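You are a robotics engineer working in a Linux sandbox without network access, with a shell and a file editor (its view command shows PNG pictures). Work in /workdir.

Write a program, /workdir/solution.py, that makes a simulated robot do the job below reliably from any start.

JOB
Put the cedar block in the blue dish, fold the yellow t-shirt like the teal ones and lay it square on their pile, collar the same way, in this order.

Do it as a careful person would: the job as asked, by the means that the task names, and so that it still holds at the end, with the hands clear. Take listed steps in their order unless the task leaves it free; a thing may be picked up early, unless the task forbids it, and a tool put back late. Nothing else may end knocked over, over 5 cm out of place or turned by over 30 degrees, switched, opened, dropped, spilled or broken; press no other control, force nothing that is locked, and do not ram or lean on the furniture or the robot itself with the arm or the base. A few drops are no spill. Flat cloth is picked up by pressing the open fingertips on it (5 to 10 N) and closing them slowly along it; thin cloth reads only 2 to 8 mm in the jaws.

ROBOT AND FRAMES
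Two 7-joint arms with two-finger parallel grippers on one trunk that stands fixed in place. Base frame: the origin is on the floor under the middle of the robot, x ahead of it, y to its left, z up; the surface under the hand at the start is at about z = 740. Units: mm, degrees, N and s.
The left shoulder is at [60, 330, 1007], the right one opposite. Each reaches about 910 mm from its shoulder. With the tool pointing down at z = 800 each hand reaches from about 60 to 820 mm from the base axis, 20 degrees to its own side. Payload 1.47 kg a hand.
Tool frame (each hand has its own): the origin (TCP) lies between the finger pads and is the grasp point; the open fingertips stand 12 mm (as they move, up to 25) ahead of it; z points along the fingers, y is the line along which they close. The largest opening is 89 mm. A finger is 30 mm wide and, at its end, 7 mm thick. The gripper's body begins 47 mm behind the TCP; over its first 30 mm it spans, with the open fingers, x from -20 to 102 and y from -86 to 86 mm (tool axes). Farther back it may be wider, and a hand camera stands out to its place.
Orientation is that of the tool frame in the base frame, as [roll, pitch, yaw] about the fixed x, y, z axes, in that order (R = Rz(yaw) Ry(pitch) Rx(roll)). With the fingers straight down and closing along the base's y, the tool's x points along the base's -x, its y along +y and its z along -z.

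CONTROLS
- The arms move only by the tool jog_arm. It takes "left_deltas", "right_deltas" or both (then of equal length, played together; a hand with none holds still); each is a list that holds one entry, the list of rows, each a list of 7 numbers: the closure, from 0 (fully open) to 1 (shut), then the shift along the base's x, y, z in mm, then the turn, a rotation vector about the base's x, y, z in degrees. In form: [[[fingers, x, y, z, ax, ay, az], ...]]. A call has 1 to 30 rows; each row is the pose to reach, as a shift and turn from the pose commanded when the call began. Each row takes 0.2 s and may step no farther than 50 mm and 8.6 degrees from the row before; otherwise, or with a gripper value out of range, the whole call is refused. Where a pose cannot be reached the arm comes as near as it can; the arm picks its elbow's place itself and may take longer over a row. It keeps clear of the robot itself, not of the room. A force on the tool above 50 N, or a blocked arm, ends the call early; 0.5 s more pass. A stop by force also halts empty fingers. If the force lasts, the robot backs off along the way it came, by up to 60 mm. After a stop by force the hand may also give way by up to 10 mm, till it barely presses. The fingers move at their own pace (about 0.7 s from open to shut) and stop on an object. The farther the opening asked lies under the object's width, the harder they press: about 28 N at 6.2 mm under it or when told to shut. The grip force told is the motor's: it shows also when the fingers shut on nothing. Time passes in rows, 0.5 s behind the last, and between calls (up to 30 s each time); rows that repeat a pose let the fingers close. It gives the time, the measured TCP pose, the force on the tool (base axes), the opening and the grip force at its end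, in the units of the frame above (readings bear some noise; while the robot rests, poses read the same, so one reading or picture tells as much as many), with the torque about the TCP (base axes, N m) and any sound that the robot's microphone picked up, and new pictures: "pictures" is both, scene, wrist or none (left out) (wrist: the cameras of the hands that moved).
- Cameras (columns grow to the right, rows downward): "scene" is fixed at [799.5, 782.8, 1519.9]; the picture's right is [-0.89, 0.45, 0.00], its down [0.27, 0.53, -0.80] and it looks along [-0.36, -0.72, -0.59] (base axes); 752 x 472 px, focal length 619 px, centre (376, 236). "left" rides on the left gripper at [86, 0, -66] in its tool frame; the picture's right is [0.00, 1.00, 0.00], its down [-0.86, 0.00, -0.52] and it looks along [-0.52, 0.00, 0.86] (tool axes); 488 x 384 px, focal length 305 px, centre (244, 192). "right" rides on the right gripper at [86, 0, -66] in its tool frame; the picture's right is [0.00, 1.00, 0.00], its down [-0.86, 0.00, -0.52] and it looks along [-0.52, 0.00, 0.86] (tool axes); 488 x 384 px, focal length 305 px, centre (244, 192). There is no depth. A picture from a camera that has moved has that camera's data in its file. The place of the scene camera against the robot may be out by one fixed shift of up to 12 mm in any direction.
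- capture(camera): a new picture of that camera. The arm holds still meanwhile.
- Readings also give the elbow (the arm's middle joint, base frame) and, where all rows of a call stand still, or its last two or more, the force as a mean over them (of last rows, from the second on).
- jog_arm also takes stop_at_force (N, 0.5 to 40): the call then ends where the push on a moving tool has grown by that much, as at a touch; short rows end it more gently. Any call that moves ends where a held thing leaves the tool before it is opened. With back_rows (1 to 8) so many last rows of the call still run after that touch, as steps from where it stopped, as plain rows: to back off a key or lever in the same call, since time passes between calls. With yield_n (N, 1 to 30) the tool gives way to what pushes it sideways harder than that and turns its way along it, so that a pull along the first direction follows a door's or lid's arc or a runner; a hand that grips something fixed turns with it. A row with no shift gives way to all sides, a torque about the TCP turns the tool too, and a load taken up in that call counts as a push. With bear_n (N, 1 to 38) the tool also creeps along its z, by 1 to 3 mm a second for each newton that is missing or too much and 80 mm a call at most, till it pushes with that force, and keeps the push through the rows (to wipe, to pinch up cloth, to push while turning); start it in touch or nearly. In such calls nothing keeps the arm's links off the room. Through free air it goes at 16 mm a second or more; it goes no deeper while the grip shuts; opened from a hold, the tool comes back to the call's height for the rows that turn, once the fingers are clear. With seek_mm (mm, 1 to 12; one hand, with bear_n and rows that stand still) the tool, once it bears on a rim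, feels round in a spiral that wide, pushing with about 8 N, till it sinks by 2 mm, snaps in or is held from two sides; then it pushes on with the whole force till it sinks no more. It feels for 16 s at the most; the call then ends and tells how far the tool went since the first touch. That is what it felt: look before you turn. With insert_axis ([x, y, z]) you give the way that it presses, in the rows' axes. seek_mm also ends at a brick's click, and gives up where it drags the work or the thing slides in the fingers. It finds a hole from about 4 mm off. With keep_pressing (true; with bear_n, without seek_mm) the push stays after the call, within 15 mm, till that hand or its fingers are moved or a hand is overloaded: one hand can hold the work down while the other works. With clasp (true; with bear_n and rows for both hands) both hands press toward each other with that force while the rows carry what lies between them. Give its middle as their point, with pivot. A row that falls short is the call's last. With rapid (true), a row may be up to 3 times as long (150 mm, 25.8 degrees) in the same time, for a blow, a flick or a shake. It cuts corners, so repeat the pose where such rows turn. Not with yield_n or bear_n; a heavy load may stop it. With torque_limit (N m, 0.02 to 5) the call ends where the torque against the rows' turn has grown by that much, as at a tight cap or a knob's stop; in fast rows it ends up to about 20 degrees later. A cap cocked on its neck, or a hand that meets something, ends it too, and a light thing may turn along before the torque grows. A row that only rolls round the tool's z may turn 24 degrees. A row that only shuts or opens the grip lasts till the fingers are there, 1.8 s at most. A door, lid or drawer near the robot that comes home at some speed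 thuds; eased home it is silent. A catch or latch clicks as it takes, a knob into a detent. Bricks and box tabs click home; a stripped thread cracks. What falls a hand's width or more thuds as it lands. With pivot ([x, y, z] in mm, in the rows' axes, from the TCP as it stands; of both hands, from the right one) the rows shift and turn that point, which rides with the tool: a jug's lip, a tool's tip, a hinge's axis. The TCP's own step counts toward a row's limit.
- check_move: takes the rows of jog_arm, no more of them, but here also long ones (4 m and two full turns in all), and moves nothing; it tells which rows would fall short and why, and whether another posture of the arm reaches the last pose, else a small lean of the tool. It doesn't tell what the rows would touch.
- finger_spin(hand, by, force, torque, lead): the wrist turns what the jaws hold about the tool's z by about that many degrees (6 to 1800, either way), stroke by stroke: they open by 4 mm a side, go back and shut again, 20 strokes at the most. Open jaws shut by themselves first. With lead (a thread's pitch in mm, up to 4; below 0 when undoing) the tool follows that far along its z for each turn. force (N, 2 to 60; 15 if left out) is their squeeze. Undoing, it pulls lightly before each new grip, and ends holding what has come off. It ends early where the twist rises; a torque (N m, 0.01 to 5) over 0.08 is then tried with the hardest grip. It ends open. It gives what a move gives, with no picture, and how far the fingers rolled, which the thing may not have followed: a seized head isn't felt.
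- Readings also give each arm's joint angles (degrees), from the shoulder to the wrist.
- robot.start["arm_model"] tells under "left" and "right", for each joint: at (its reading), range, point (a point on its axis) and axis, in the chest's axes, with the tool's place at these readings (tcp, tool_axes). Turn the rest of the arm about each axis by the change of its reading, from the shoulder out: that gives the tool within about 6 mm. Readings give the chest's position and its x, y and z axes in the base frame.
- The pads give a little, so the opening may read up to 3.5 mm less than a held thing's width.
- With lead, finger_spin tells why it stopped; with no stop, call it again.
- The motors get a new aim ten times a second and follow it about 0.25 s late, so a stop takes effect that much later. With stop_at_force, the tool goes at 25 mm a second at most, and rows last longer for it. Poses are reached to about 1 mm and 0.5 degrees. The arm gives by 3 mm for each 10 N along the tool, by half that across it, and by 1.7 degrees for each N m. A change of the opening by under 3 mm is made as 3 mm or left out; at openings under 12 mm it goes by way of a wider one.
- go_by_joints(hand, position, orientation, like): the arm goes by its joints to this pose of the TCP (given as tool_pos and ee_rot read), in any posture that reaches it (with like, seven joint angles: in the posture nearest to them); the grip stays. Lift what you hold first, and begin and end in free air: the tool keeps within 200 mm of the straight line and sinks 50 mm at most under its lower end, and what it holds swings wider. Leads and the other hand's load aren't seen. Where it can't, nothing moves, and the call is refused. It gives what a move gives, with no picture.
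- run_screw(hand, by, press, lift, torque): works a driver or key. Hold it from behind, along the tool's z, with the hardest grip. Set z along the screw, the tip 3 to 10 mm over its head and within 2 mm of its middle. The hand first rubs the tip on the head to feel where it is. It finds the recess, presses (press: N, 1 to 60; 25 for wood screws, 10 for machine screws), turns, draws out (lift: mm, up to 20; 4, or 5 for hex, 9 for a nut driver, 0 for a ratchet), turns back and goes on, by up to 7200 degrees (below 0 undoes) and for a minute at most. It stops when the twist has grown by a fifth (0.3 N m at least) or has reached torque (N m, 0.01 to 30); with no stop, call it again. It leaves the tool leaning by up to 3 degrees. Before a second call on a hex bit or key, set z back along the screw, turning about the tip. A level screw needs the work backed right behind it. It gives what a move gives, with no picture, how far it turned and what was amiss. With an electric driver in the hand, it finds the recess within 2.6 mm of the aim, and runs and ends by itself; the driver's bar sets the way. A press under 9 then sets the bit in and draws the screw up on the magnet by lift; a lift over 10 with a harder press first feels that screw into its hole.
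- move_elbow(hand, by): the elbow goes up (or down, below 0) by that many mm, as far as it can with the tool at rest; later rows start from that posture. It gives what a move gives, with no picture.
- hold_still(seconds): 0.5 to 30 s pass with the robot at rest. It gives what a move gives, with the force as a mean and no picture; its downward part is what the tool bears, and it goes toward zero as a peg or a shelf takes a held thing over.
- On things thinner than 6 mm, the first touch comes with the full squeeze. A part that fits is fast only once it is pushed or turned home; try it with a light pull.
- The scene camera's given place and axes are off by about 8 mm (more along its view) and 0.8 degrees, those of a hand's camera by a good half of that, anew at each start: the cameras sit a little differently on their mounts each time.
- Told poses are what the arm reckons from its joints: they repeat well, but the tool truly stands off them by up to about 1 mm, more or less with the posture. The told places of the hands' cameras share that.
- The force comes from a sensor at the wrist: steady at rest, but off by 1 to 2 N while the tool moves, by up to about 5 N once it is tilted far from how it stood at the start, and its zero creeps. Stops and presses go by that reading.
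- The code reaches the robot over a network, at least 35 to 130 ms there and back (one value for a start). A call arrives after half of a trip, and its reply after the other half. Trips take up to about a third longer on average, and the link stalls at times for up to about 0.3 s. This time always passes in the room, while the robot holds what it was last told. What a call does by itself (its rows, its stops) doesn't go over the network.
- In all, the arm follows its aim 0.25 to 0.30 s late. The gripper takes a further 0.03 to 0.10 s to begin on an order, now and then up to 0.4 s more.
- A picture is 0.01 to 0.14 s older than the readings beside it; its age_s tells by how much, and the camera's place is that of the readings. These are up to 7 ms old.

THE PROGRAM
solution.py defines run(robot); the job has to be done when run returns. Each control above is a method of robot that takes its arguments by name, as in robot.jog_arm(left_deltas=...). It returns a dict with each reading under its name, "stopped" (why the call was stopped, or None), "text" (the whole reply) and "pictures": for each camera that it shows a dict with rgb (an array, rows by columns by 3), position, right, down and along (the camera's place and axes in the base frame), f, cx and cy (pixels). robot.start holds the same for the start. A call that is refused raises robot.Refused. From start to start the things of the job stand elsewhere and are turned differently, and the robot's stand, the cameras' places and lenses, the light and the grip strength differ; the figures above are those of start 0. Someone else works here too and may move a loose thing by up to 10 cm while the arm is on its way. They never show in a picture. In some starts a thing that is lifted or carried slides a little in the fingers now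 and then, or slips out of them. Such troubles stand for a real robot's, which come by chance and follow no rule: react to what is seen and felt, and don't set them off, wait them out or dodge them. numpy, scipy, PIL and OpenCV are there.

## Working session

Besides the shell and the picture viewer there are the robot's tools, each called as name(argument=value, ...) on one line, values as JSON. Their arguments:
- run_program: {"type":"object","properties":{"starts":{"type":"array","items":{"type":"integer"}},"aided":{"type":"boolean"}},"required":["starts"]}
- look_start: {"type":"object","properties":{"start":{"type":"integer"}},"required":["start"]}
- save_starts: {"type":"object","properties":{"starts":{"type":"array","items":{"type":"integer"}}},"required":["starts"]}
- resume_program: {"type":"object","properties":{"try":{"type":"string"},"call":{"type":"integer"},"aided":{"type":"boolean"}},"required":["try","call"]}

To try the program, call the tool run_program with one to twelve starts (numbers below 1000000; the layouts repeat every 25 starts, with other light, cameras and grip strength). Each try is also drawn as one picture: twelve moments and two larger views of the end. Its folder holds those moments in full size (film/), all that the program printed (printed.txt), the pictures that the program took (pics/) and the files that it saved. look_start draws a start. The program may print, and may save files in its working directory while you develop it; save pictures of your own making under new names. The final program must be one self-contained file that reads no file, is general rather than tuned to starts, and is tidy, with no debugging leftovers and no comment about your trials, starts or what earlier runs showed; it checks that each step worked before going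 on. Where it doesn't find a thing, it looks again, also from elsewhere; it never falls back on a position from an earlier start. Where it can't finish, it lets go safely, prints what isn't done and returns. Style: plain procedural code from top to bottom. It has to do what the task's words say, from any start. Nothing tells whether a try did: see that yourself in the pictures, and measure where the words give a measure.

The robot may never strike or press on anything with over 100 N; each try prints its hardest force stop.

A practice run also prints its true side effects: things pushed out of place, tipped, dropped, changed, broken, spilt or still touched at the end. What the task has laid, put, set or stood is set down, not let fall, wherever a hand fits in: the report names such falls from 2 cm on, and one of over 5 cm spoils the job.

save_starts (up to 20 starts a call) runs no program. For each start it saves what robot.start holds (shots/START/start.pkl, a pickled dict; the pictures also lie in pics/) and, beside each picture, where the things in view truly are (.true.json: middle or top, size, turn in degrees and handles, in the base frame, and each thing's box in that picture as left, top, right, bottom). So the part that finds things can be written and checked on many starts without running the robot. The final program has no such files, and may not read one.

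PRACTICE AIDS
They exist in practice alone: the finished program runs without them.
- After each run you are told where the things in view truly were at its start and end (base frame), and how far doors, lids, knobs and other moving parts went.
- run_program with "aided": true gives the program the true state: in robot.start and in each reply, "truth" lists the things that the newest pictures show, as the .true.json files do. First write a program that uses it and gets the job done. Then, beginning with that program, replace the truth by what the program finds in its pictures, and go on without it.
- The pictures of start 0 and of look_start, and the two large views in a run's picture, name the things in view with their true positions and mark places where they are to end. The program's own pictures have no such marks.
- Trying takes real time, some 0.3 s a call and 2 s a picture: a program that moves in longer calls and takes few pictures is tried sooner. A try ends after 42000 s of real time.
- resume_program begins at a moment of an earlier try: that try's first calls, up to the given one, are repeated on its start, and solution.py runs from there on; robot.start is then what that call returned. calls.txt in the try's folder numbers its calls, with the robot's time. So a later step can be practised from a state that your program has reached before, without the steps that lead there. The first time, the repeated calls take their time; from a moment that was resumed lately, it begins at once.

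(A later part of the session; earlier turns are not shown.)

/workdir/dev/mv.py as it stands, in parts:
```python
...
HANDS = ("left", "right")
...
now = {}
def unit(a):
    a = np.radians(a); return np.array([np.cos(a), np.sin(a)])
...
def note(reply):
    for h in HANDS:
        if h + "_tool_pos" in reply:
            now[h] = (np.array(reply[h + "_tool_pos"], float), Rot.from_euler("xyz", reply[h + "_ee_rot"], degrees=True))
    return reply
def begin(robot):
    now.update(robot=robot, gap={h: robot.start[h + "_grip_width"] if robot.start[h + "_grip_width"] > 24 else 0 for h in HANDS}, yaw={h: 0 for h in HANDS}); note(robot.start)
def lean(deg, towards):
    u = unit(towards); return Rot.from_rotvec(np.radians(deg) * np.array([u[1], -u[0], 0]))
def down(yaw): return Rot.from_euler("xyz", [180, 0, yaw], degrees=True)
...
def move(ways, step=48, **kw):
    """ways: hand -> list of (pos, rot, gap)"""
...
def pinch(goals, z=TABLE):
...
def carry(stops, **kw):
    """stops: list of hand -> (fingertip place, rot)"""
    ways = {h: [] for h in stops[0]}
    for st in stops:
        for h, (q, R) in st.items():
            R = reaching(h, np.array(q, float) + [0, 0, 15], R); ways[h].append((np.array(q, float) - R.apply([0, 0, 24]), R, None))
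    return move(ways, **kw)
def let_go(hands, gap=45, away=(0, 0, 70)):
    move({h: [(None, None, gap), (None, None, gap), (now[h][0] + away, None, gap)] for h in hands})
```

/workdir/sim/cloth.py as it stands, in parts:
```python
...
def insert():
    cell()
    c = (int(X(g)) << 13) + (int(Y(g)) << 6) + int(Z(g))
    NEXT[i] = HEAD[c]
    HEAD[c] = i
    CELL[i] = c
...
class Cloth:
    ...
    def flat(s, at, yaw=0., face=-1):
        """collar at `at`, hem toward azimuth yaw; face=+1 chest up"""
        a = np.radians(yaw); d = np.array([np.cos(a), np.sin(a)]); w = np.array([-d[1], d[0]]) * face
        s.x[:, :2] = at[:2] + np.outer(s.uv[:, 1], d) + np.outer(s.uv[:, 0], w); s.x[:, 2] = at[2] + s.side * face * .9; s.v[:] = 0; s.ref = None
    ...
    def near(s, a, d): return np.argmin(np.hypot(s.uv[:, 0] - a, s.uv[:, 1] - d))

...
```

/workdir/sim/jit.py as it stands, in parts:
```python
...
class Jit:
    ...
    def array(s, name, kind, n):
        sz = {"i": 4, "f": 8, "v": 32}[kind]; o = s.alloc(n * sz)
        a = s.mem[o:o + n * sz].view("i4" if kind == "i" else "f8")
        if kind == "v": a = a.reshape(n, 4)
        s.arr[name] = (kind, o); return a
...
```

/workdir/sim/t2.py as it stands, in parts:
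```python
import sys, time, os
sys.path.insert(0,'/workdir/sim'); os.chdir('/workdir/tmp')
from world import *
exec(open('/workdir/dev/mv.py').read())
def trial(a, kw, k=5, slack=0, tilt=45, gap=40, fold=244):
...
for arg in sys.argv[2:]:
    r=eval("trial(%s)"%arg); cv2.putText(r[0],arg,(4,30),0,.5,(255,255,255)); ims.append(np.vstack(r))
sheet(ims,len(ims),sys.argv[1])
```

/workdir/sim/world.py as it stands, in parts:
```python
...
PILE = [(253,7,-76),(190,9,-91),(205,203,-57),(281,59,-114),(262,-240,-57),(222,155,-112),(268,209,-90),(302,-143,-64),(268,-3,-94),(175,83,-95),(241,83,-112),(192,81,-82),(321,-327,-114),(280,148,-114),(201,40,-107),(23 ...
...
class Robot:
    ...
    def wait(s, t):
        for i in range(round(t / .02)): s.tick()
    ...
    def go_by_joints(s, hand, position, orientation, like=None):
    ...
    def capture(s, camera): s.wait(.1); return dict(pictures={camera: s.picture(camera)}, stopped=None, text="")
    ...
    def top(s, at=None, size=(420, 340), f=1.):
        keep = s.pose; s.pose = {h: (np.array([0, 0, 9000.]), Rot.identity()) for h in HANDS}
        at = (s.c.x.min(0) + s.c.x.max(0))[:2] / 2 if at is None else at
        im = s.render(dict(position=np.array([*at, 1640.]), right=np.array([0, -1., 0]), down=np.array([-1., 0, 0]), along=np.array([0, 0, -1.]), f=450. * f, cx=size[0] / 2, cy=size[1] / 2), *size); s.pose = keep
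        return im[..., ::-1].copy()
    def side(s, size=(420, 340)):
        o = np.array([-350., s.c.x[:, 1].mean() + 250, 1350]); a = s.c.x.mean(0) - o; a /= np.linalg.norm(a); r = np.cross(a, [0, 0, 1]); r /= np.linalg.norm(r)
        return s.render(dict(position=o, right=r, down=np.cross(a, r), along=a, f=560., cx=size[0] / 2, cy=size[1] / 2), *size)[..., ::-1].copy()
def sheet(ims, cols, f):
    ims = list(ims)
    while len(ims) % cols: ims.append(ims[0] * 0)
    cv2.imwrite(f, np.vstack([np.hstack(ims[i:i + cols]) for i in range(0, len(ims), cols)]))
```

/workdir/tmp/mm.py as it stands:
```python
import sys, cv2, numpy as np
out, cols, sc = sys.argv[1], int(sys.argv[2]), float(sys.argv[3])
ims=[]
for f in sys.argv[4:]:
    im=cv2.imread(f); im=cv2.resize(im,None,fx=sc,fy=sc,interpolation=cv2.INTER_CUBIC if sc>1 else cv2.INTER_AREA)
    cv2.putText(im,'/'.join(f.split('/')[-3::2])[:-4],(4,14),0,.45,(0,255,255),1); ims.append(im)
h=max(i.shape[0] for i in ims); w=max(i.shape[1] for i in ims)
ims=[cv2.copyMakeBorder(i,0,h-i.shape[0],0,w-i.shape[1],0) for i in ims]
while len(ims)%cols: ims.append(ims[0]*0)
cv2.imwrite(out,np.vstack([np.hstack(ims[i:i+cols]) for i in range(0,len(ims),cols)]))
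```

View /workdir/tmp/a.png

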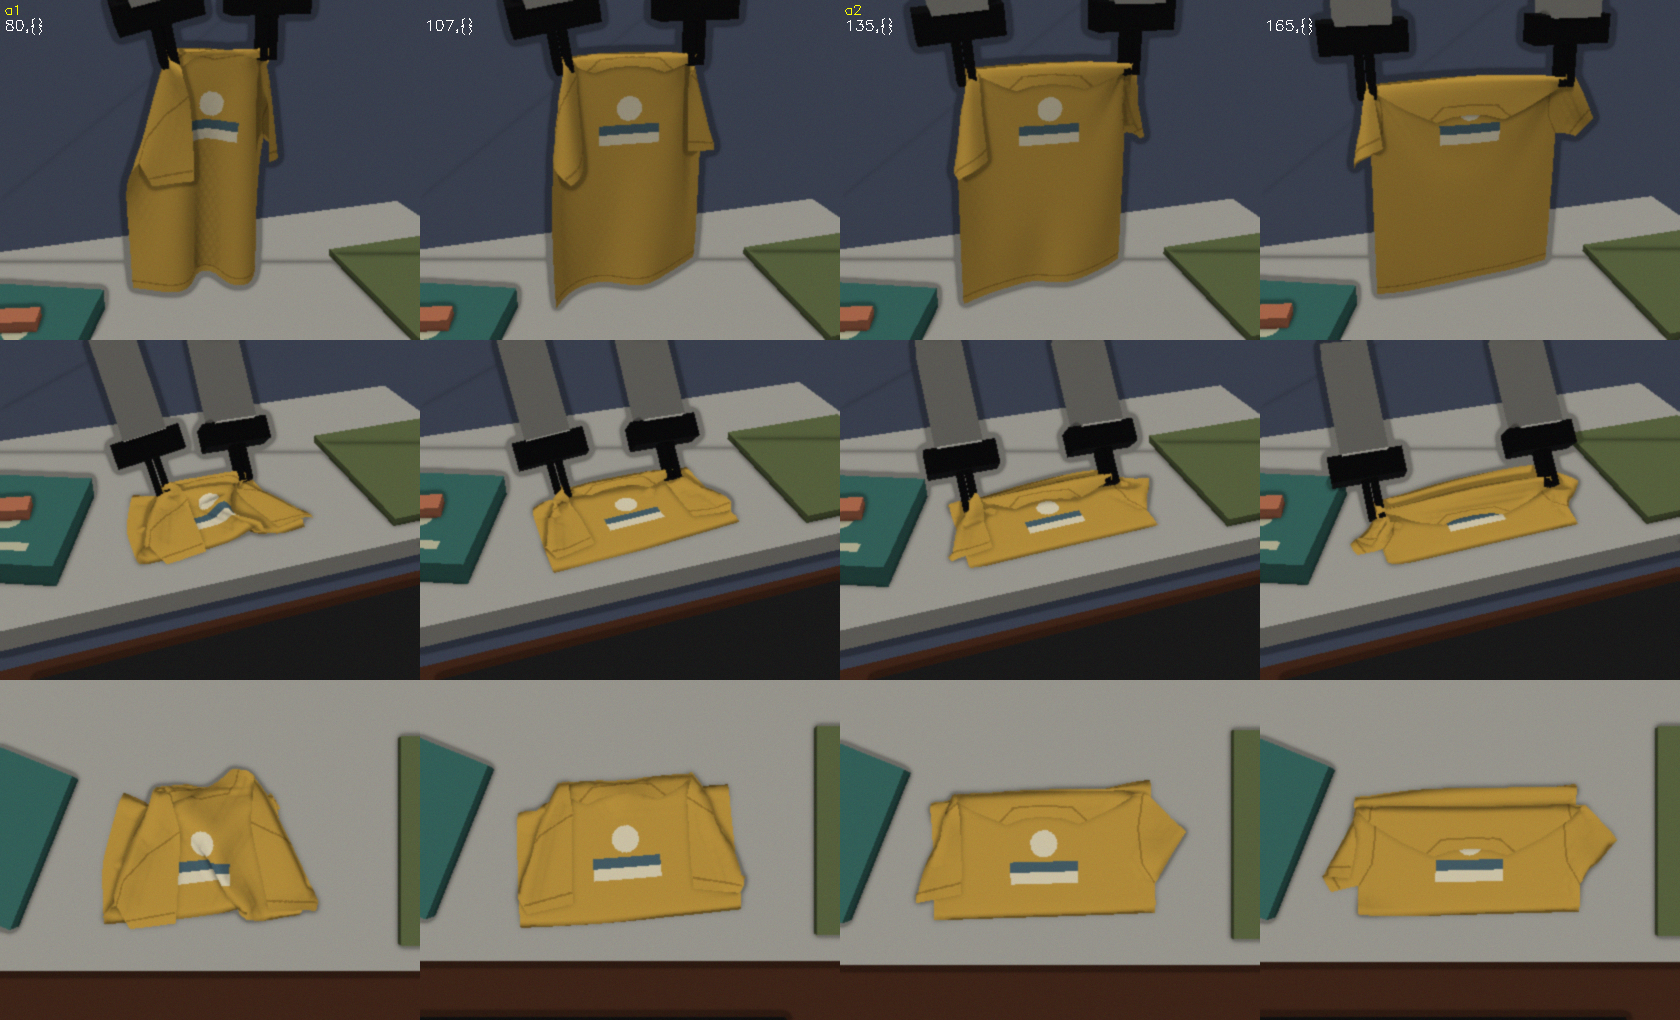

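```bash
cd /workdir/sim && cat > t3.py <<'E'
import sys, time, os
sys.path.insert(0,'/workdir/sim'); os.chdir('/workdir/tmp')
from world import *
exec(open('/workdir/dev/mv.py').read())
def trial(kw, k=5, gap=40, fold=240, side=1, hem=True):
    rb=Robot(k,verbose=True,**kw); F=rb.F; py=PILE[k][1]; yc=py-350; rb.c.flat(np.array([F+490,yc,744.]),180,1); rb.quiet=0; rb.wait(.5); rb.begin(); begin(rb); ims=[]
    for h,y in (("left",yc+200),("right",yc-200)): note(rb.go_by_joints(h,[400,y,950],[180,0,0],[0,-10,0,110,0,60,0]))
    X=lambda a,d: min([rb.c.x[rb.c.near(s*abs(a),d)][:2] for s in (1,-1)],key=lambda p:-p[1]*np.sign(a))
    def at(x,z,a,t=0): return {h:((x,yc+s*a,z),lean(t,0)*down(0)) for h,s in (("left",1),("right",-1))}
    if hem:
        pinch({"left":((F+23+18,yc+152),0,gap),"right":((F+23+18,yc-152),0,gap)}); L=467-30
        carry([at(F+120,900,152),at(F+420,742+L+30,152),at(F+420,742+L+30,152)]); ims.append(rb.side())
        carry([at(F+440,742+L,152),at(F+20,752,152)],step=40); let_go(HANDS); rb.wait(.5); ims.append(rb.top())
    l,r=X(170,fold),X(-170,fold); u=(l-r)/np.linalg.norm(l-r)
    pinch({"left":(l-18*u,0,gap),"right":(r+18*u,0,gap)}); a=np.linalg.norm(l-r)/2-18; L=fold-15
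    carry([at(F+230,900,a),at(F+290,742+L+30,a),at(F+290,742+L+30,a)]); ims.append(rb.side())
    carry([at(F+290,742+L,a),at(F+50,760,a)],step=40); let_go(HANDS); rb.wait(.5); ims.append(rb.top(f=1.3))
    n,f=X(side*104,fold-25),X(side*104,52); print(n,f)
    move({"left":[([330,yc+250,900],None,None)]})
    pinch({"left":(n,90,gap),"right":(f,90,gap)}); S=np.linalg.norm(f-n)
    pc=np.array(rb.box['pile'][0][:2]); pa=rb.box['pile'][1]; yaw={h:now['yaw'][h] for h in HANDS}
    def on(c,ang,w,z,t=0):
        e=unit(ang); v=unit(ang+90)*side
        return {h:((*(c+e*al+v*w),z),lean(t,ang+90*side)*down(yaw[h]+ang)) for h,al in (("left",-120+22),("right",-120+22+S))}
    c0=n+[98,-side*104]; Z=783
    carry([on(c0,0,90,900),on(c0,0,60,Z+350),on(pc,pa,45,Z+360),on(pc,pa,45,Z+360)]); ims.append(rb.side())
    W=196
    carry([on(pc,pa,45,Z+335),on(pc,pa,-115,Z+W)]+[on(pc,pa,-100+W*np.sin(t),Z+14+(W-14)*np.cos(t)**1.1) for t in np.linspace(.3,1.57,6)],step=40); ims.append(rb.side())
    let_go(HANDS); rb.wait(.5); ims.append(rb.top(pc,f=1.8))
    return ims
ims=[]
for arg in sys.argv[2:]:
    r=eval("trial(%s)"%arg); cv2.putText(r[0],arg,(4,30),0,.5,(255,255,255)); ims+=r
sheet([cv2.resize(i,None,fx=.66,fy=.66,interpolation=cv2.INTER_AREA) for i in ims],len(r),sys.argv[1])
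E
timeout 280 python3 t3.py a1.png "{}" "dict(lb=12)" > ../tmp/o1 2>&1 & timeout 280 python3 t3.py a2.png "{},side=-1" "dict(lb=18)" > ../tmp/o2 2>&1; wait; cd ../tmp; cat o1 o2 | cut -c1-170; python3 mm.py a.png 1 1 a1.png a2.png
```

```text
   .. t=11.2 left takes [(-160, 440), (-140, 440)] w 4
   .. t=11.2 right takes [(140, 440), (160, 440)] w 4
   .. t=27.7 left takes [(-160, 240), (-140, 240)] w 4
   .. t=27.7 right takes [(140, 240), (160, 240)] w 4
[333.62950447 -97.94865925] [479.41523192 -95.72304219]
   !! t=40.0 hands close: 5
   .. t=42.1 left takes [(-140, 320), (-120, 300), (-120, 320), (-120, 340), (-100, 200), (-100, 220), (-100, 340), (-100, 360)] w 24
   .. t=42.1 right takes [(-100, 40), (-100, 60)] w 4
   .. t=11.2 left takes [(-160, 440), (-140, 440)] w 4
   .. t=11.2 right takes [(140, 440), (160, 440)] w 4
   .. t=27.7 left takes [(-160, 240), (-140, 240)] w 4
   .. t=27.7 right takes [(140, 240), (160, 240)] w 4
[321.40743858 -92.09892727] [477.45585463 -91.28498607]
   !! t=40.0 hands close: 7
   .. t=42.1 left takes [(-100, 200), (-100, 220), (-100, 280), (-100, 300)] w 8
   .. t=42.1 right takes [(-100, 40), (-100, 60), (-100, 440), (-100, 460)] w 8
   .. t=11.2 left takes [(-160, 440), (-140, 440)] w 4
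   .. t=11.2 right takes [(140, 440), (160, 440)] w 4
   .. t=27.7 left takes [(-160, 240), (-140, 240)] w 4
   .. t=27.7 right takes [(140, 240), (160, 240)] w 4
[ 317.09320244 -294.36244856] [ 479.99298688 -305.00779698]
   !! t=40.2 hands close: 10
   .. t=42.3 left takes [(100, 200), (100, 220), (100, 240), (100, 280), (100, 300)] w 8
   .. t=42.3 right takes [(100, 40), (100, 60)] w 4
   .. t=11.2 left takes [(-160, 440), (-140, 440)] w 4
   .. t=11.2 right takes [(140, 440), (160, 440)] w 4
   .. t=27.7 left takes [(-160, 240), (-140, 240)] w 4
   .. t=27.7 right takes [(140, 240), (160, 240)] w 4
[321.30288791 -93.44635636] [476.75705061 -91.09317161]
   !! t=40.0 hands close: 6
   .. t=42.1 left takes [(-100, 200), (-100, 220), (-100, 280), (-100, 300)] w 8
   .. t=42.1 right takes [(-100, 40), (-100, 60), (-100, 420), (-100, 440), (-100, 460)] w 8
```

View /workdir/tmp/a.png

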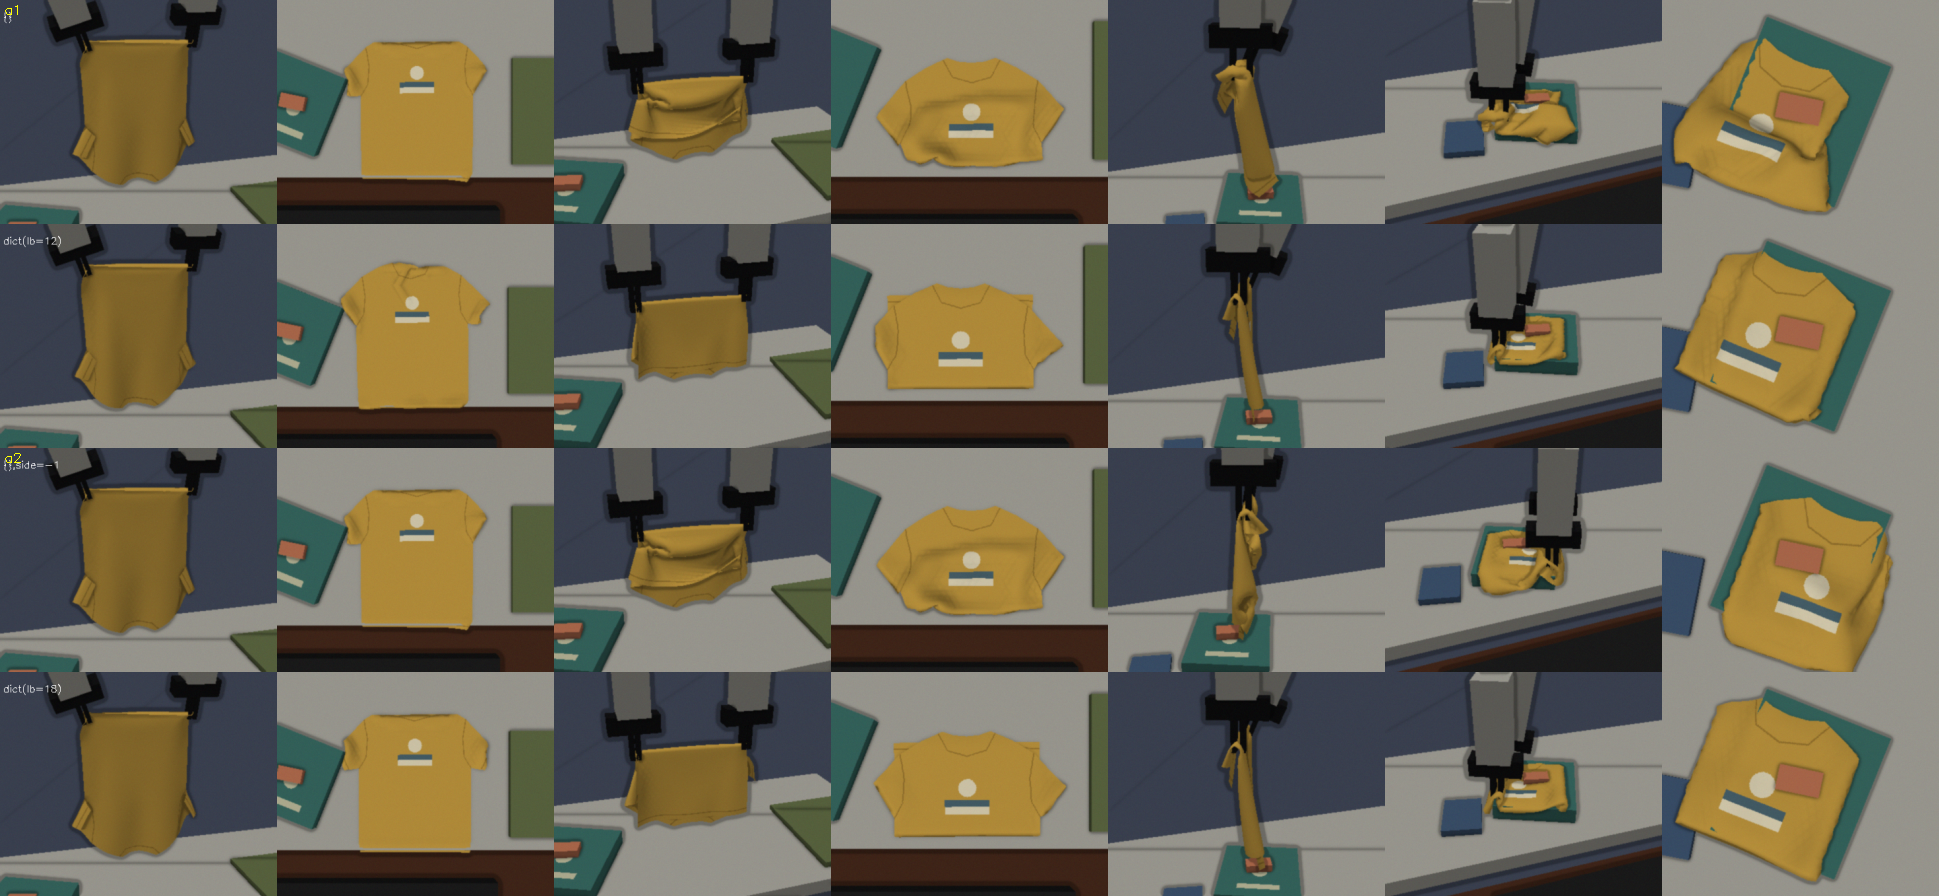

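```bash
cd /workdir && cat > dev/e5.py <<'E'
import pickle
CAM = np.array([[0, 1, 0], [-0.857, 0, -0.515], [-0.515, 0, 0.857]]).T
def view(cam, tilt, yaw=0):
    R = lean(31 + tilt, yaw) * down(yaw)
    return np.array(cam, float) - R.apply([86, 0, -66]), R
def run(robot):
    begin(robot); pics = []
    for h, y in (("left", 400), ("right", -620)):
        p, R = view([340, y, 1380], 12)
        r = note(robot.go_by_joints(hand=h, position=p.tolist(), orientation=R.as_euler("xyz", degrees=True).tolist(), like=[0, -50, 0, 110, 0, 70, 0]))
        pics.append((robot.capture(camera=h)["pictures"][h], None))
    print(r["left_joint angles"], r["right_joint angles"])
    for ys in ((130, -330),):
        r = move({h: [(*view([340, y, 1380], 12), 89)] * 2 for h, y in zip(HANDS, ys)}, pictures="wrist")
        pics += [(r["pictures"][h], r.get("truth")) for h in HANDS]
    print(r["left_joint angles"], r["right_joint angles"], r["time_s"])
    pickle.dump(pics, open("pics.pkl", "wb"))
E
cat dev/mv.py dev/e5.py > solution.py; cd tmp; timeout 60 python3 - <<'E'
import sys; sys.path.insert(0,'/workdir/sim')
from world import *
exec(open('/workdir/solution.py').read()); run(Robot(3).begin())
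E
```

```text
[-0.3, -62.3, -9.1, 126.9, -2.9, 72.2, -8.0] [6.9, -48.4, -39.1, 108.9, -7.5, 72.6, -31.9]
[-2.5, -55.8, 26.4, 118.9, 7.5, 72.0, 21.8] [-4.8, -63.4, 1.2, 128.0, 3.8, 72.4, -3.4] 9.0
```

run_program(starts=[0,2,4,6,11,12,13,16,17,18,21,23], aided=true)

```text
start 0: the program ran to its end; ended at 12 s after 5 calls; force stops 0; side effects: none; picture: runs/008_start0/film.png
truly, at the start (base frame, mm): cedar block middle [618.0, 11.0, 791.0], turned -66.0 degrees; blue dish top [479.0, 289.0, 744.0], turned 80.0 degrees; yellow t-shirt middle [624.0, -431.0, 775.0], its own corners (two of the hem, then the upper outer ends) [[647.0, -354.0, 742.0], [647.0, -432.0, 741.0], [524.0, -423.0, 741.0], [709.0, -390.0, 743.0]], the middle of its top edge [551.0, -508.0, 742.0], 17% lying open; blue dish middle [479.0, 289.0, 749.0], turned 170.0 degrees
truly, at the end (base frame, mm): cedar block middle [618.0, 11.0, 791.0], turned -66.0 degrees; blue dish top [479.0, 289.0, 744.0], turned 80.0 degrees; yellow t-shirt middle [624.0, -431.0, 775.0], its own corners (two of the hem, then the upper outer ends) [[647.0, -354.0, 742.0], [647.0, -432.0, 741.0], [524.0, -423.0, 741.0], [709.0, -390.0, 743.0]], the middle of its top edge [551.0, -508.0, 742.0], 17% lying open
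[-52.7, -30.7, 4.6, 97.6, -146.7, -82.2, 136.4] [-8.0, -40.6, -34.6, 109.0, 5.8, 72.4, -42.4]
[-62.2, -50.5, 34.3, 86.2, -135.6, -90.2, 171.1] [-16.0, -63.9, 3.9, 128.0, 13.0, 73.6, -11.9] 11.8

start 2: the program ran to its end; ended at 12 s after 5 calls; force stops 0; side effects: none; picture: runs/008_start2/film.png
truly, at the start (base frame, mm): cedar block middle [568.0, 208.0, 791.0], turned -46.0 degrees; blue dish top [573.0, 454.0, 744.0], turned 99.0 degrees; yellow t-shirt middle [630.0, -214.0, 775.0], its own corners (two of the hem, then the upper outer ends) [[629.0, -133.0, 742.0], [652.0, -208.0, 741.0], [532.0, -237.0, 741.0], [698.0, -149.0, 743.0]], the middle of its top edge [584.0, -310.0, 742.0], 17% lying open; folded teal t-shirt middle [565.0, 203.0, 771.0], turned -57.0 degrees; folded teal t-shirt middle [570.0, 212.0, 750.0], turned -60.0 degrees
truly, at the end (base frame, mm): cedar block middle [568.0, 208.0, 791.0], turned -46.0 degrees; blue dish top [573.0, 454.0, 744.0], turned 99.0 degrees; yellow t-shirt middle [630.0, -214.0, 775.0], its own corners (two of the hem, then the upper outer ends) [[629.0, -133.0, 742.0], [652.0, -208.0, 741.0], [532.0, -237.0, 741.0], [698.0, -149.0, 743.0]], the middle of its top edge [584.0, -310.0, 742.0], 17% lying open
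[-51.7, -30.7, 4.2, 97.4, -147.2, -82.0, 137.0] [-8.4, -40.6, -34.5, 109.2, 6.1, 72.1, -42.5]
[-61.6, -50.4, 34.4, 86.6, -136.0, -89.8, 171.2] [-16.0, -63.5, 3.9, 127.5, 13.0, 74.1, -12.0] 11.6

start 4: the program ran to its end; ended at 13 s after 5 calls; force stops 0; side effects: none; picture: runs/008_start4/film.png
truly, at the start (base frame, mm): cedar block middle [580.0, -235.0, 791.0], turned -47.0 degrees; blue dish top [538.0, 18.0, 744.0], turned 113.0 degrees; yellow t-shirt middle [674.0, -701.0, 775.0], its own corners (two of the hem, then the upper outer ends) [[680.0, -620.0, 742.0], [697.0, -697.0, 741.0], [575.0, -715.0, 741.0], [748.0, -642.0, 743.0]], the middle of its top edge [620.0, -792.0, 742.0], 17% lying open; blue dish middle [538.0, 18.0, 749.0], turned -157.0 degrees; folded teal t-shirt middle [577.0, -240.0, 771.0], turned -57.0 degrees; folded teal t-shirt middle [582.0, -231.0, 750.0], turned -60.0 degrees
truly, at the end (base frame, mm): cedar block middle [580.0, -235.0, 791.0], turned -47.0 degrees; blue dish top [538.0, 18.0, 744.0], turned 113.0 degrees; yellow t-shirt middle [674.0, -701.0, 775.0], its own corners (two of the hem, then the upper outer ends) [[680.0, -620.0, 742.0], [697.0, -697.0, 741.0], [575.0, -715.0, 741.0], [748.0, -642.0, 743.0]], the middle of its top edge [620.0, -792.0, 742.0], 17% lying open
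[-53.1, -30.7, 4.9, 97.4, -146.8, -82.4, 136.8] [-8.3, -40.5, -34.5, 109.2, 6.1, 72.2, -42.6]
[-62.4, -50.5, 34.2, 86.4, -135.3, -90.3, 170.7] [-16.1, -63.7, 4.0, 127.7, 12.8, 74.0, -11.9] 13.1

start 6: the program ran to its end; ended at 12 s after 5 calls; force stops 0; side effects: none; picture: runs/008_start6/film.png
truly, at the start (base frame, mm): cedar block middle [594.0, 212.0, 791.0], turned -79.0 degrees; blue dish top [579.0, 479.0, 744.0], turned 117.0 degrees; yellow t-shirt middle [688.0, -166.0, 775.0], its own corners (two of the hem, then the upper outer ends) [[695.0, -86.0, 742.0], [711.0, -162.0, 741.0], [589.0, -179.0, 741.0], [763.0, -108.0, 743.0]], the middle of its top edge [632.0, -256.0, 742.0], 17% lying open; folded teal t-shirt middle [588.0, 209.0, 771.0], turned -90.0 degrees; folded teal t-shirt middle [597.0, 213.0, 750.0], turned -92.0 degrees; blue dish middle [579.0, 479.0, 749.0], turned -153.0 degrees
truly, at the end (base frame, mm): cedar block middle [594.0, 212.0, 791.0], turned -79.0 degrees; blue dish top [579.0, 479.0, 744.0], turned 117.0 degrees; yellow t-shirt middle [688.0, -166.0, 775.0], its own corners (two of the hem, then the upper outer ends) [[695.0, -86.0, 742.0], [711.0, -162.0, 741.0], [589.0, -179.0, 741.0], [763.0, -108.0, 743.0]], the middle of its top edge [632.0, -256.0, 742.0], 17% lying open
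[-51.6, -30.7, 4.2, 97.6, -147.1, -82.0, 136.8] [-8.1, -40.5, -34.7, 109.1, 6.3, 72.3, -42.9]
[-61.8, -50.4, 34.4, 86.3, -136.0, -89.9, 171.5] [-16.3, -63.7, 4.1, 127.7, 12.9, 73.8, -11.8] 11.5

start 11: the program ran to its end; ended at 12 s after 5 calls; force stops 0; side effects: none; picture: runs/008_start11/film.png
truly, at the start (base frame, mm): cedar block middle [602.0, 85.0, 791.0], turned -72.0 degrees; blue dish top [517.0, 384.0, 744.0], turned 84.0 degrees; yellow t-shirt middle [826.0, -330.0, 775.0], its own corners (two of the hem, then the upper outer ends) [[835.0, -250.0, 742.0], [849.0, -327.0, 741.0], [726.0, -340.0, 741.0], [902.0, -274.0, 743.0]], the middle of its top edge [768.0, -419.0, 742.0], 17% lying open; folded teal t-shirt middle [597.0, 81.0, 771.0], turned -82.0 degrees; folded teal t-shirt middle [609.0, 92.0, 750.0], turned -85.0 degrees; blue dish middle [517.0, 384.0, 749.0], turned 174.0 degrees
truly, at the end (base frame, mm): cedar block middle [602.0, 85.0, 791.0], turned -72.0 degrees; blue dish top [517.0, 384.0, 744.0], turned 84.0 degrees; yellow t-shirt middle [826.0, -330.0, 775.0], its own corners (two of the hem, then the upper outer ends) [[835.0, -250.0, 742.0], [849.0, -327.0, 741.0], [726.0, -340.0, 741.0], [902.0, -274.0, 743.0]], the middle of its top edge [768.0, -419.0, 742.0], 17% lying open
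[-52.3, -30.7, 4.3, 97.7, -146.7, -82.1, 136.4] [-7.9, -40.5, -34.8, 108.9, 6.0, 72.4, -42.6]
[-62.4, -50.4, 34.6, 85.9, -135.7, -90.5, 171.3] [-16.2, -63.9, 4.1, 127.9, 13.0, 73.8, -11.6] 11.6

start 12: the program ran to its end; ended at 13 s after 5 calls; force stops 0; side effects: none; picture: runs/008_start12/film.png
truly, at the start (base frame, mm): cedar block middle [582.0, -327.0, 791.0], turned -103.0 degrees; blue dish top [391.0, -80.0, 744.0], turned 63.0 degrees; yellow t-shirt middle [565.0, -755.0, 775.0], its own corners (two of the hem, then the upper outer ends) [[586.0, -677.0, 742.0], [588.0, -755.0, 741.0], [465.0, -750.0, 741.0], [649.0, -711.0, 743.0]], the middle of its top edge [495.0, -834.0, 742.0], 17% lying open; blue dish middle [391.0, -80.0, 749.0], turned 153.0 degrees; folded teal t-shirt middle [576.0, -327.0, 771.0], turned -114.0 degrees; folded teal t-shirt middle [586.0, -322.0, 750.0], turned -117.0 degrees
truly, at the end (base frame, mm): cedar block middle [582.0, -327.0, 791.0], turned -103.0 degrees; blue dish top [391.0, -80.0, 744.0], turned 63.0 degrees; yellow t-shirt middle [565.0, -755.0, 775.0], its own corners (two of the hem, then the upper outer ends) [[586.0, -677.0, 742.0], [588.0, -755.0, 741.0], [465.0, -750.0, 741.0], [649.0, -711.0, 743.0]], the middle of its top edge [495.0, -834.0, 742.0], 17% lying open
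[-54.2, -30.8, 5.3, 97.6, -146.1, -82.7, 135.8] [-8.1, -40.4, -34.6, 109.0, 6.0, 72.4, -42.4]
[-61.5, -50.1, 34.4, 86.5, -135.9, -89.8, 171.3] [-16.4, -63.8, 4.0, 127.7, 13.2, 73.9, -12.2] 13.4

start 13: the program ran to its end; ended at 11 s after 5 calls; force stops 0; side effects: none; picture: runs/008_start13/film.png
truly, at the start (base frame, mm): cedar block middle [506.0, 148.0, 791.0], turned -103.0 degrees; blue dish top [333.0, 418.0, 744.0], turned 126.0 degrees; yellow t-shirt middle [539.0, -323.0, 775.0], its own corners (two of the hem, then the upper outer ends) [[538.0, -242.0, 742.0], [561.0, -317.0, 741.0], [441.0, -346.0, 741.0], [608.0, -258.0, 743.0]], the middle of its top edge [493.0, -418.0, 742.0], 17% lying open; folded teal t-shirt middle [500.0, 148.0, 771.0], turned -114.0 degrees; folded teal t-shirt middle [510.0, 152.0, 750.0], turned -117.0 degrees; blue dish middle [333.0, 418.0, 749.0], turned -144.0 degrees
truly, at the end (base frame, mm): cedar block middle [506.0, 148.0, 791.0], turned -103.0 degrees; blue dish top [333.0, 418.0, 744.0], turned 126.0 degrees; yellow t-shirt middle [539.0, -323.0, 775.0], its own corners (two of the hem, then the upper outer ends) [[538.0, -242.0, 742.0], [561.0, -317.0, 741.0], [441.0, -346.0, 741.0], [608.0, -258.0, 743.0]], the middle of its top edge [493.0, -418.0, 742.0], 17% lying open
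[-52.2, -30.8, 4.3, 97.7, -146.8, -82.0, 136.7] [-7.9, -40.6, -34.8, 109.0, 5.9, 72.4, -42.4]
[-62.0, -50.1, 34.6, 86.1, -135.9, -90.2, 171.2] [-16.0, -63.7, 4.1, 127.6, 12.7, 73.9, -11.6] 11.4

start 16: the program ran to its end; ended at 13 s after 5 calls; force stops 0; side effects: none; picture: runs/008_start16/film.png
truly, at the start (base frame, mm): cedar block middle [700.0, -138.0, 791.0], turned -56.0 degrees; blue dish top [458.0, -20.0, 744.0], turned 91.0 degrees; yellow t-shirt middle [673.0, -662.0, 775.0], its own corners (two of the hem, then the upper outer ends) [[679.0, -581.0, 742.0], [696.0, -658.0, 741.0], [574.0, -677.0, 741.0], [747.0, -603.0, 743.0]], the middle of its top edge [620.0, -754.0, 742.0], 17% lying open; blue dish middle [458.0, -20.0, 749.0], turned -179.0 degrees; folded teal t-shirt middle [697.0, -143.0, 771.0], turned -67.0 degrees; folded teal t-shirt middle [704.0, -133.0, 750.0], turned -70.0 degrees
truly, at the end (base frame, mm): cedar block middle [700.0, -138.0, 791.0], turned -56.0 degrees; blue dish top [458.0, -20.0, 744.0], turned 91.0 degrees; yellow t-shirt middle [673.0, -662.0, 775.0], its own corners (two of the hem, then the upper outer ends) [[679.0, -581.0, 742.0], [696.0, -658.0, 741.0], [574.0, -677.0, 741.0], [747.0, -603.0, 743.0]], the middle of its top edge [620.0, -754.0, 742.0], 17% lying open
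[-52.4, -30.9, 4.3, 97.8, -146.7, -82.0, 136.3] [-7.7, -40.6, -34.9, 108.9, 5.9, 72.5, -42.7]
[-62.3, -50.0, 34.7, 85.8, -135.8, -90.6, 171.3] [-16.1, -63.6, 4.1, 127.6, 12.7, 73.9, -11.5] 13.0

start 17: the program ran to its end; ended at 13 s after 5 calls; force stops 0; side effects: none; picture: runs/008_start17/film.png
truly, at the start (base frame, mm): cedar block middle [721.0, -96.0, 791.0], turned -81.0 degrees; blue dish top [733.0, 93.0, 744.0], turned 91.0 degrees; yellow t-shirt middle [797.0, -485.0, 775.0], its own corners (two of the hem, then the upper outer ends) [[787.0, -404.0, 742.0], [818.0, -476.0, 741.0], [702.0, -518.0, 741.0], [858.0, -412.0, 743.0]], the middle of its top edge [761.0, -585.0, 742.0], 17% lying open
truly, at the end (base frame, mm): cedar block middle [721.0, -96.0, 791.0], turned -81.0 degrees; blue dish top [733.0, 93.0, 744.0], turned 91.0 degrees; yellow t-shirt middle [797.0, -485.0, 775.0], its own corners (two of the hem, then the upper outer ends) [[787.0, -404.0, 742.0], [818.0, -476.0, 741.0], [702.0, -518.0, 741.0], [858.0, -412.0, 743.0]], the middle of its top edge [761.0, -585.0, 742.0], 17% lying open
[-54.1, -30.8, 5.3, 97.5, -146.1, -82.6, 135.8] [-8.1, -40.2, -34.7, 108.7, 6.2, 72.6, -42.7]
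[-62.6, -50.7, 34.1, 86.4, -135.1, -90.5, 170.5] [-16.3, -63.8, 4.1, 127.7, 13.0, 74.0, -11.8] 13.4

start 18: the program ran to its end; ended at 12 s after 5 calls; force stops 0; side effects: none; picture: runs/008_start18/film.png
truly, at the start (base frame, mm): cedar block middle [521.0, 57.0, 791.0], turned -108.0 degrees; blue dish top [571.0, 307.0, 744.0], turned 88.0 degrees; yellow t-shirt middle [633.0, -347.0, 775.0], its own corners (two of the hem, then the upper outer ends) [[652.0, -269.0, 742.0], [656.0, -347.0, 741.0], [532.0, -345.0, 741.0], [715.0, -301.0, 743.0]], the middle of its top edge [564.0, -429.0, 742.0], 17% lying open; folded teal t-shirt middle [515.0, 57.0, 771.0], turned -119.0 degrees; folded teal t-shirt middle [525.0, 61.0, 750.0], turned -121.0 degrees; blue dish middle [571.0, 307.0, 749.0], turned 178.0 degrees; folded green shorts middle [449.0, -678.0, 748.0], turned -91.0 degrees
truly, at the end (base frame, mm): cedar block middle [521.0, 57.0, 791.0], turned -108.0 degrees; blue dish top [571.0, 307.0, 744.0], turned 88.0 degrees; yellow t-shirt middle [633.0, -347.0, 775.0], its own corners (two of the hem, then the upper outer ends) [[652.0, -269.0, 742.0], [656.0, -347.0, 741.0], [532.0, -345.0, 741.0], [715.0, -301.0, 743.0]], the middle of its top edge [564.0, -429.0, 742.0], 17% lying open
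[-54.3, -30.8, 5.4, 97.5, -146.2, -82.6, 135.9] [-8.0, -40.4, -34.7, 108.9, 6.0, 72.4, -42.5]
[-61.8, -50.6, 34.1, 86.8, -135.5, -89.8, 171.0] [-16.1, -63.8, 4.1, 127.7, 12.8, 73.9, -11.7] 12.4

start 21: the program ran to its end; ended at 12 s after 5 calls; force stops 0; side effects: none; picture: runs/008_start21/film.png
truly, at the start (base frame, mm): cedar block middle [607.0, 174.0, 791.0], turned -84.0 degrees; blue dish top [637.0, 430.0, 744.0], turned 90.0 degrees; yellow t-shirt middle [770.0, -311.0, 775.0], its own corners (two of the hem, then the upper outer ends) [[769.0, -230.0, 742.0], [792.0, -305.0, 741.0], [672.0, -334.0, 741.0], [839.0, -246.0, 743.0]], the middle of its top edge [724.0, -407.0, 742.0], 17% lying open; folded teal t-shirt middle [601.0, 172.0, 771.0], turned -95.0 degrees; folded teal t-shirt middle [610.0, 170.0, 750.0], turned -98.0 degrees
truly, at the end (base frame, mm): cedar block middle [607.0, 174.0, 791.0], turned -84.0 degrees; blue dish top [637.0, 430.0, 744.0], turned 90.0 degrees; yellow t-shirt middle [770.0, -311.0, 775.0], its own corners (two of the hem, then the upper outer ends) [[769.0, -230.0, 742.0], [792.0, -305.0, 741.0], [672.0, -334.0, 741.0], [839.0, -246.0, 743.0]], the middle of its top edge [724.0, -407.0, 742.0], 17% lying open
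[-52.5, -30.9, 4.5, 97.7, -146.7, -82.1, 136.6] [-8.1, -40.6, -34.6, 109.1, 5.9, 72.1, -42.4]
[-62.5, -50.4, 34.5, 86.2, -135.5, -90.4, 170.8] [-15.8, -63.7, 3.8, 127.7, 12.9, 74.0, -11.7] 11.8

start 23: the program ran to its end; ended at 9 s after 5 calls; force stops 0; side effects: none; picture: runs/008_start23/film.png
truly, at the start (base frame, mm): cedar block middle [671.0, -43.0, 791.0], turned -87.0 degrees; blue dish top [731.0, 240.0, 744.0], turned 82.0 degrees; yellow t-shirt middle [814.0, -493.0, 775.0], its own corners (two of the hem, then the upper outer ends) [[806.0, -413.0, 742.0], [835.0, -485.0, 741.0], [718.0, -524.0, 741.0], [877.0, -422.0, 743.0]], the middle of its top edge [776.0, -592.0, 742.0], 17% lying open
truly, at the end (base frame, mm): cedar block middle [671.0, -43.0, 791.0], turned -87.0 degrees; blue dish top [731.0, 240.0, 744.0], turned 82.0 degrees; yellow t-shirt middle [814.0, -493.0, 775.0], its own corners (two of the hem, then the upper outer ends) [[806.0, -413.0, 742.0], [835.0, -485.0, 741.0], [718.0, -524.0, 741.0], [877.0, -422.0, 743.0]], the middle of its top edge [776.0, -592.0, 742.0], 17% lying open
[-53.2, -30.9, 4.9, 97.7, -146.6, -82.2, 136.6] [-7.6, -40.7, -34.9, 109.1, 5.8, 72.2, -42.4]
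[-62.1, -50.4, 34.2, 86.5, -135.4, -90.1, 170.6] [-16.6, -63.7, 4.1, 127.5, 13.3, 74.1, -12.1] 9.4
```

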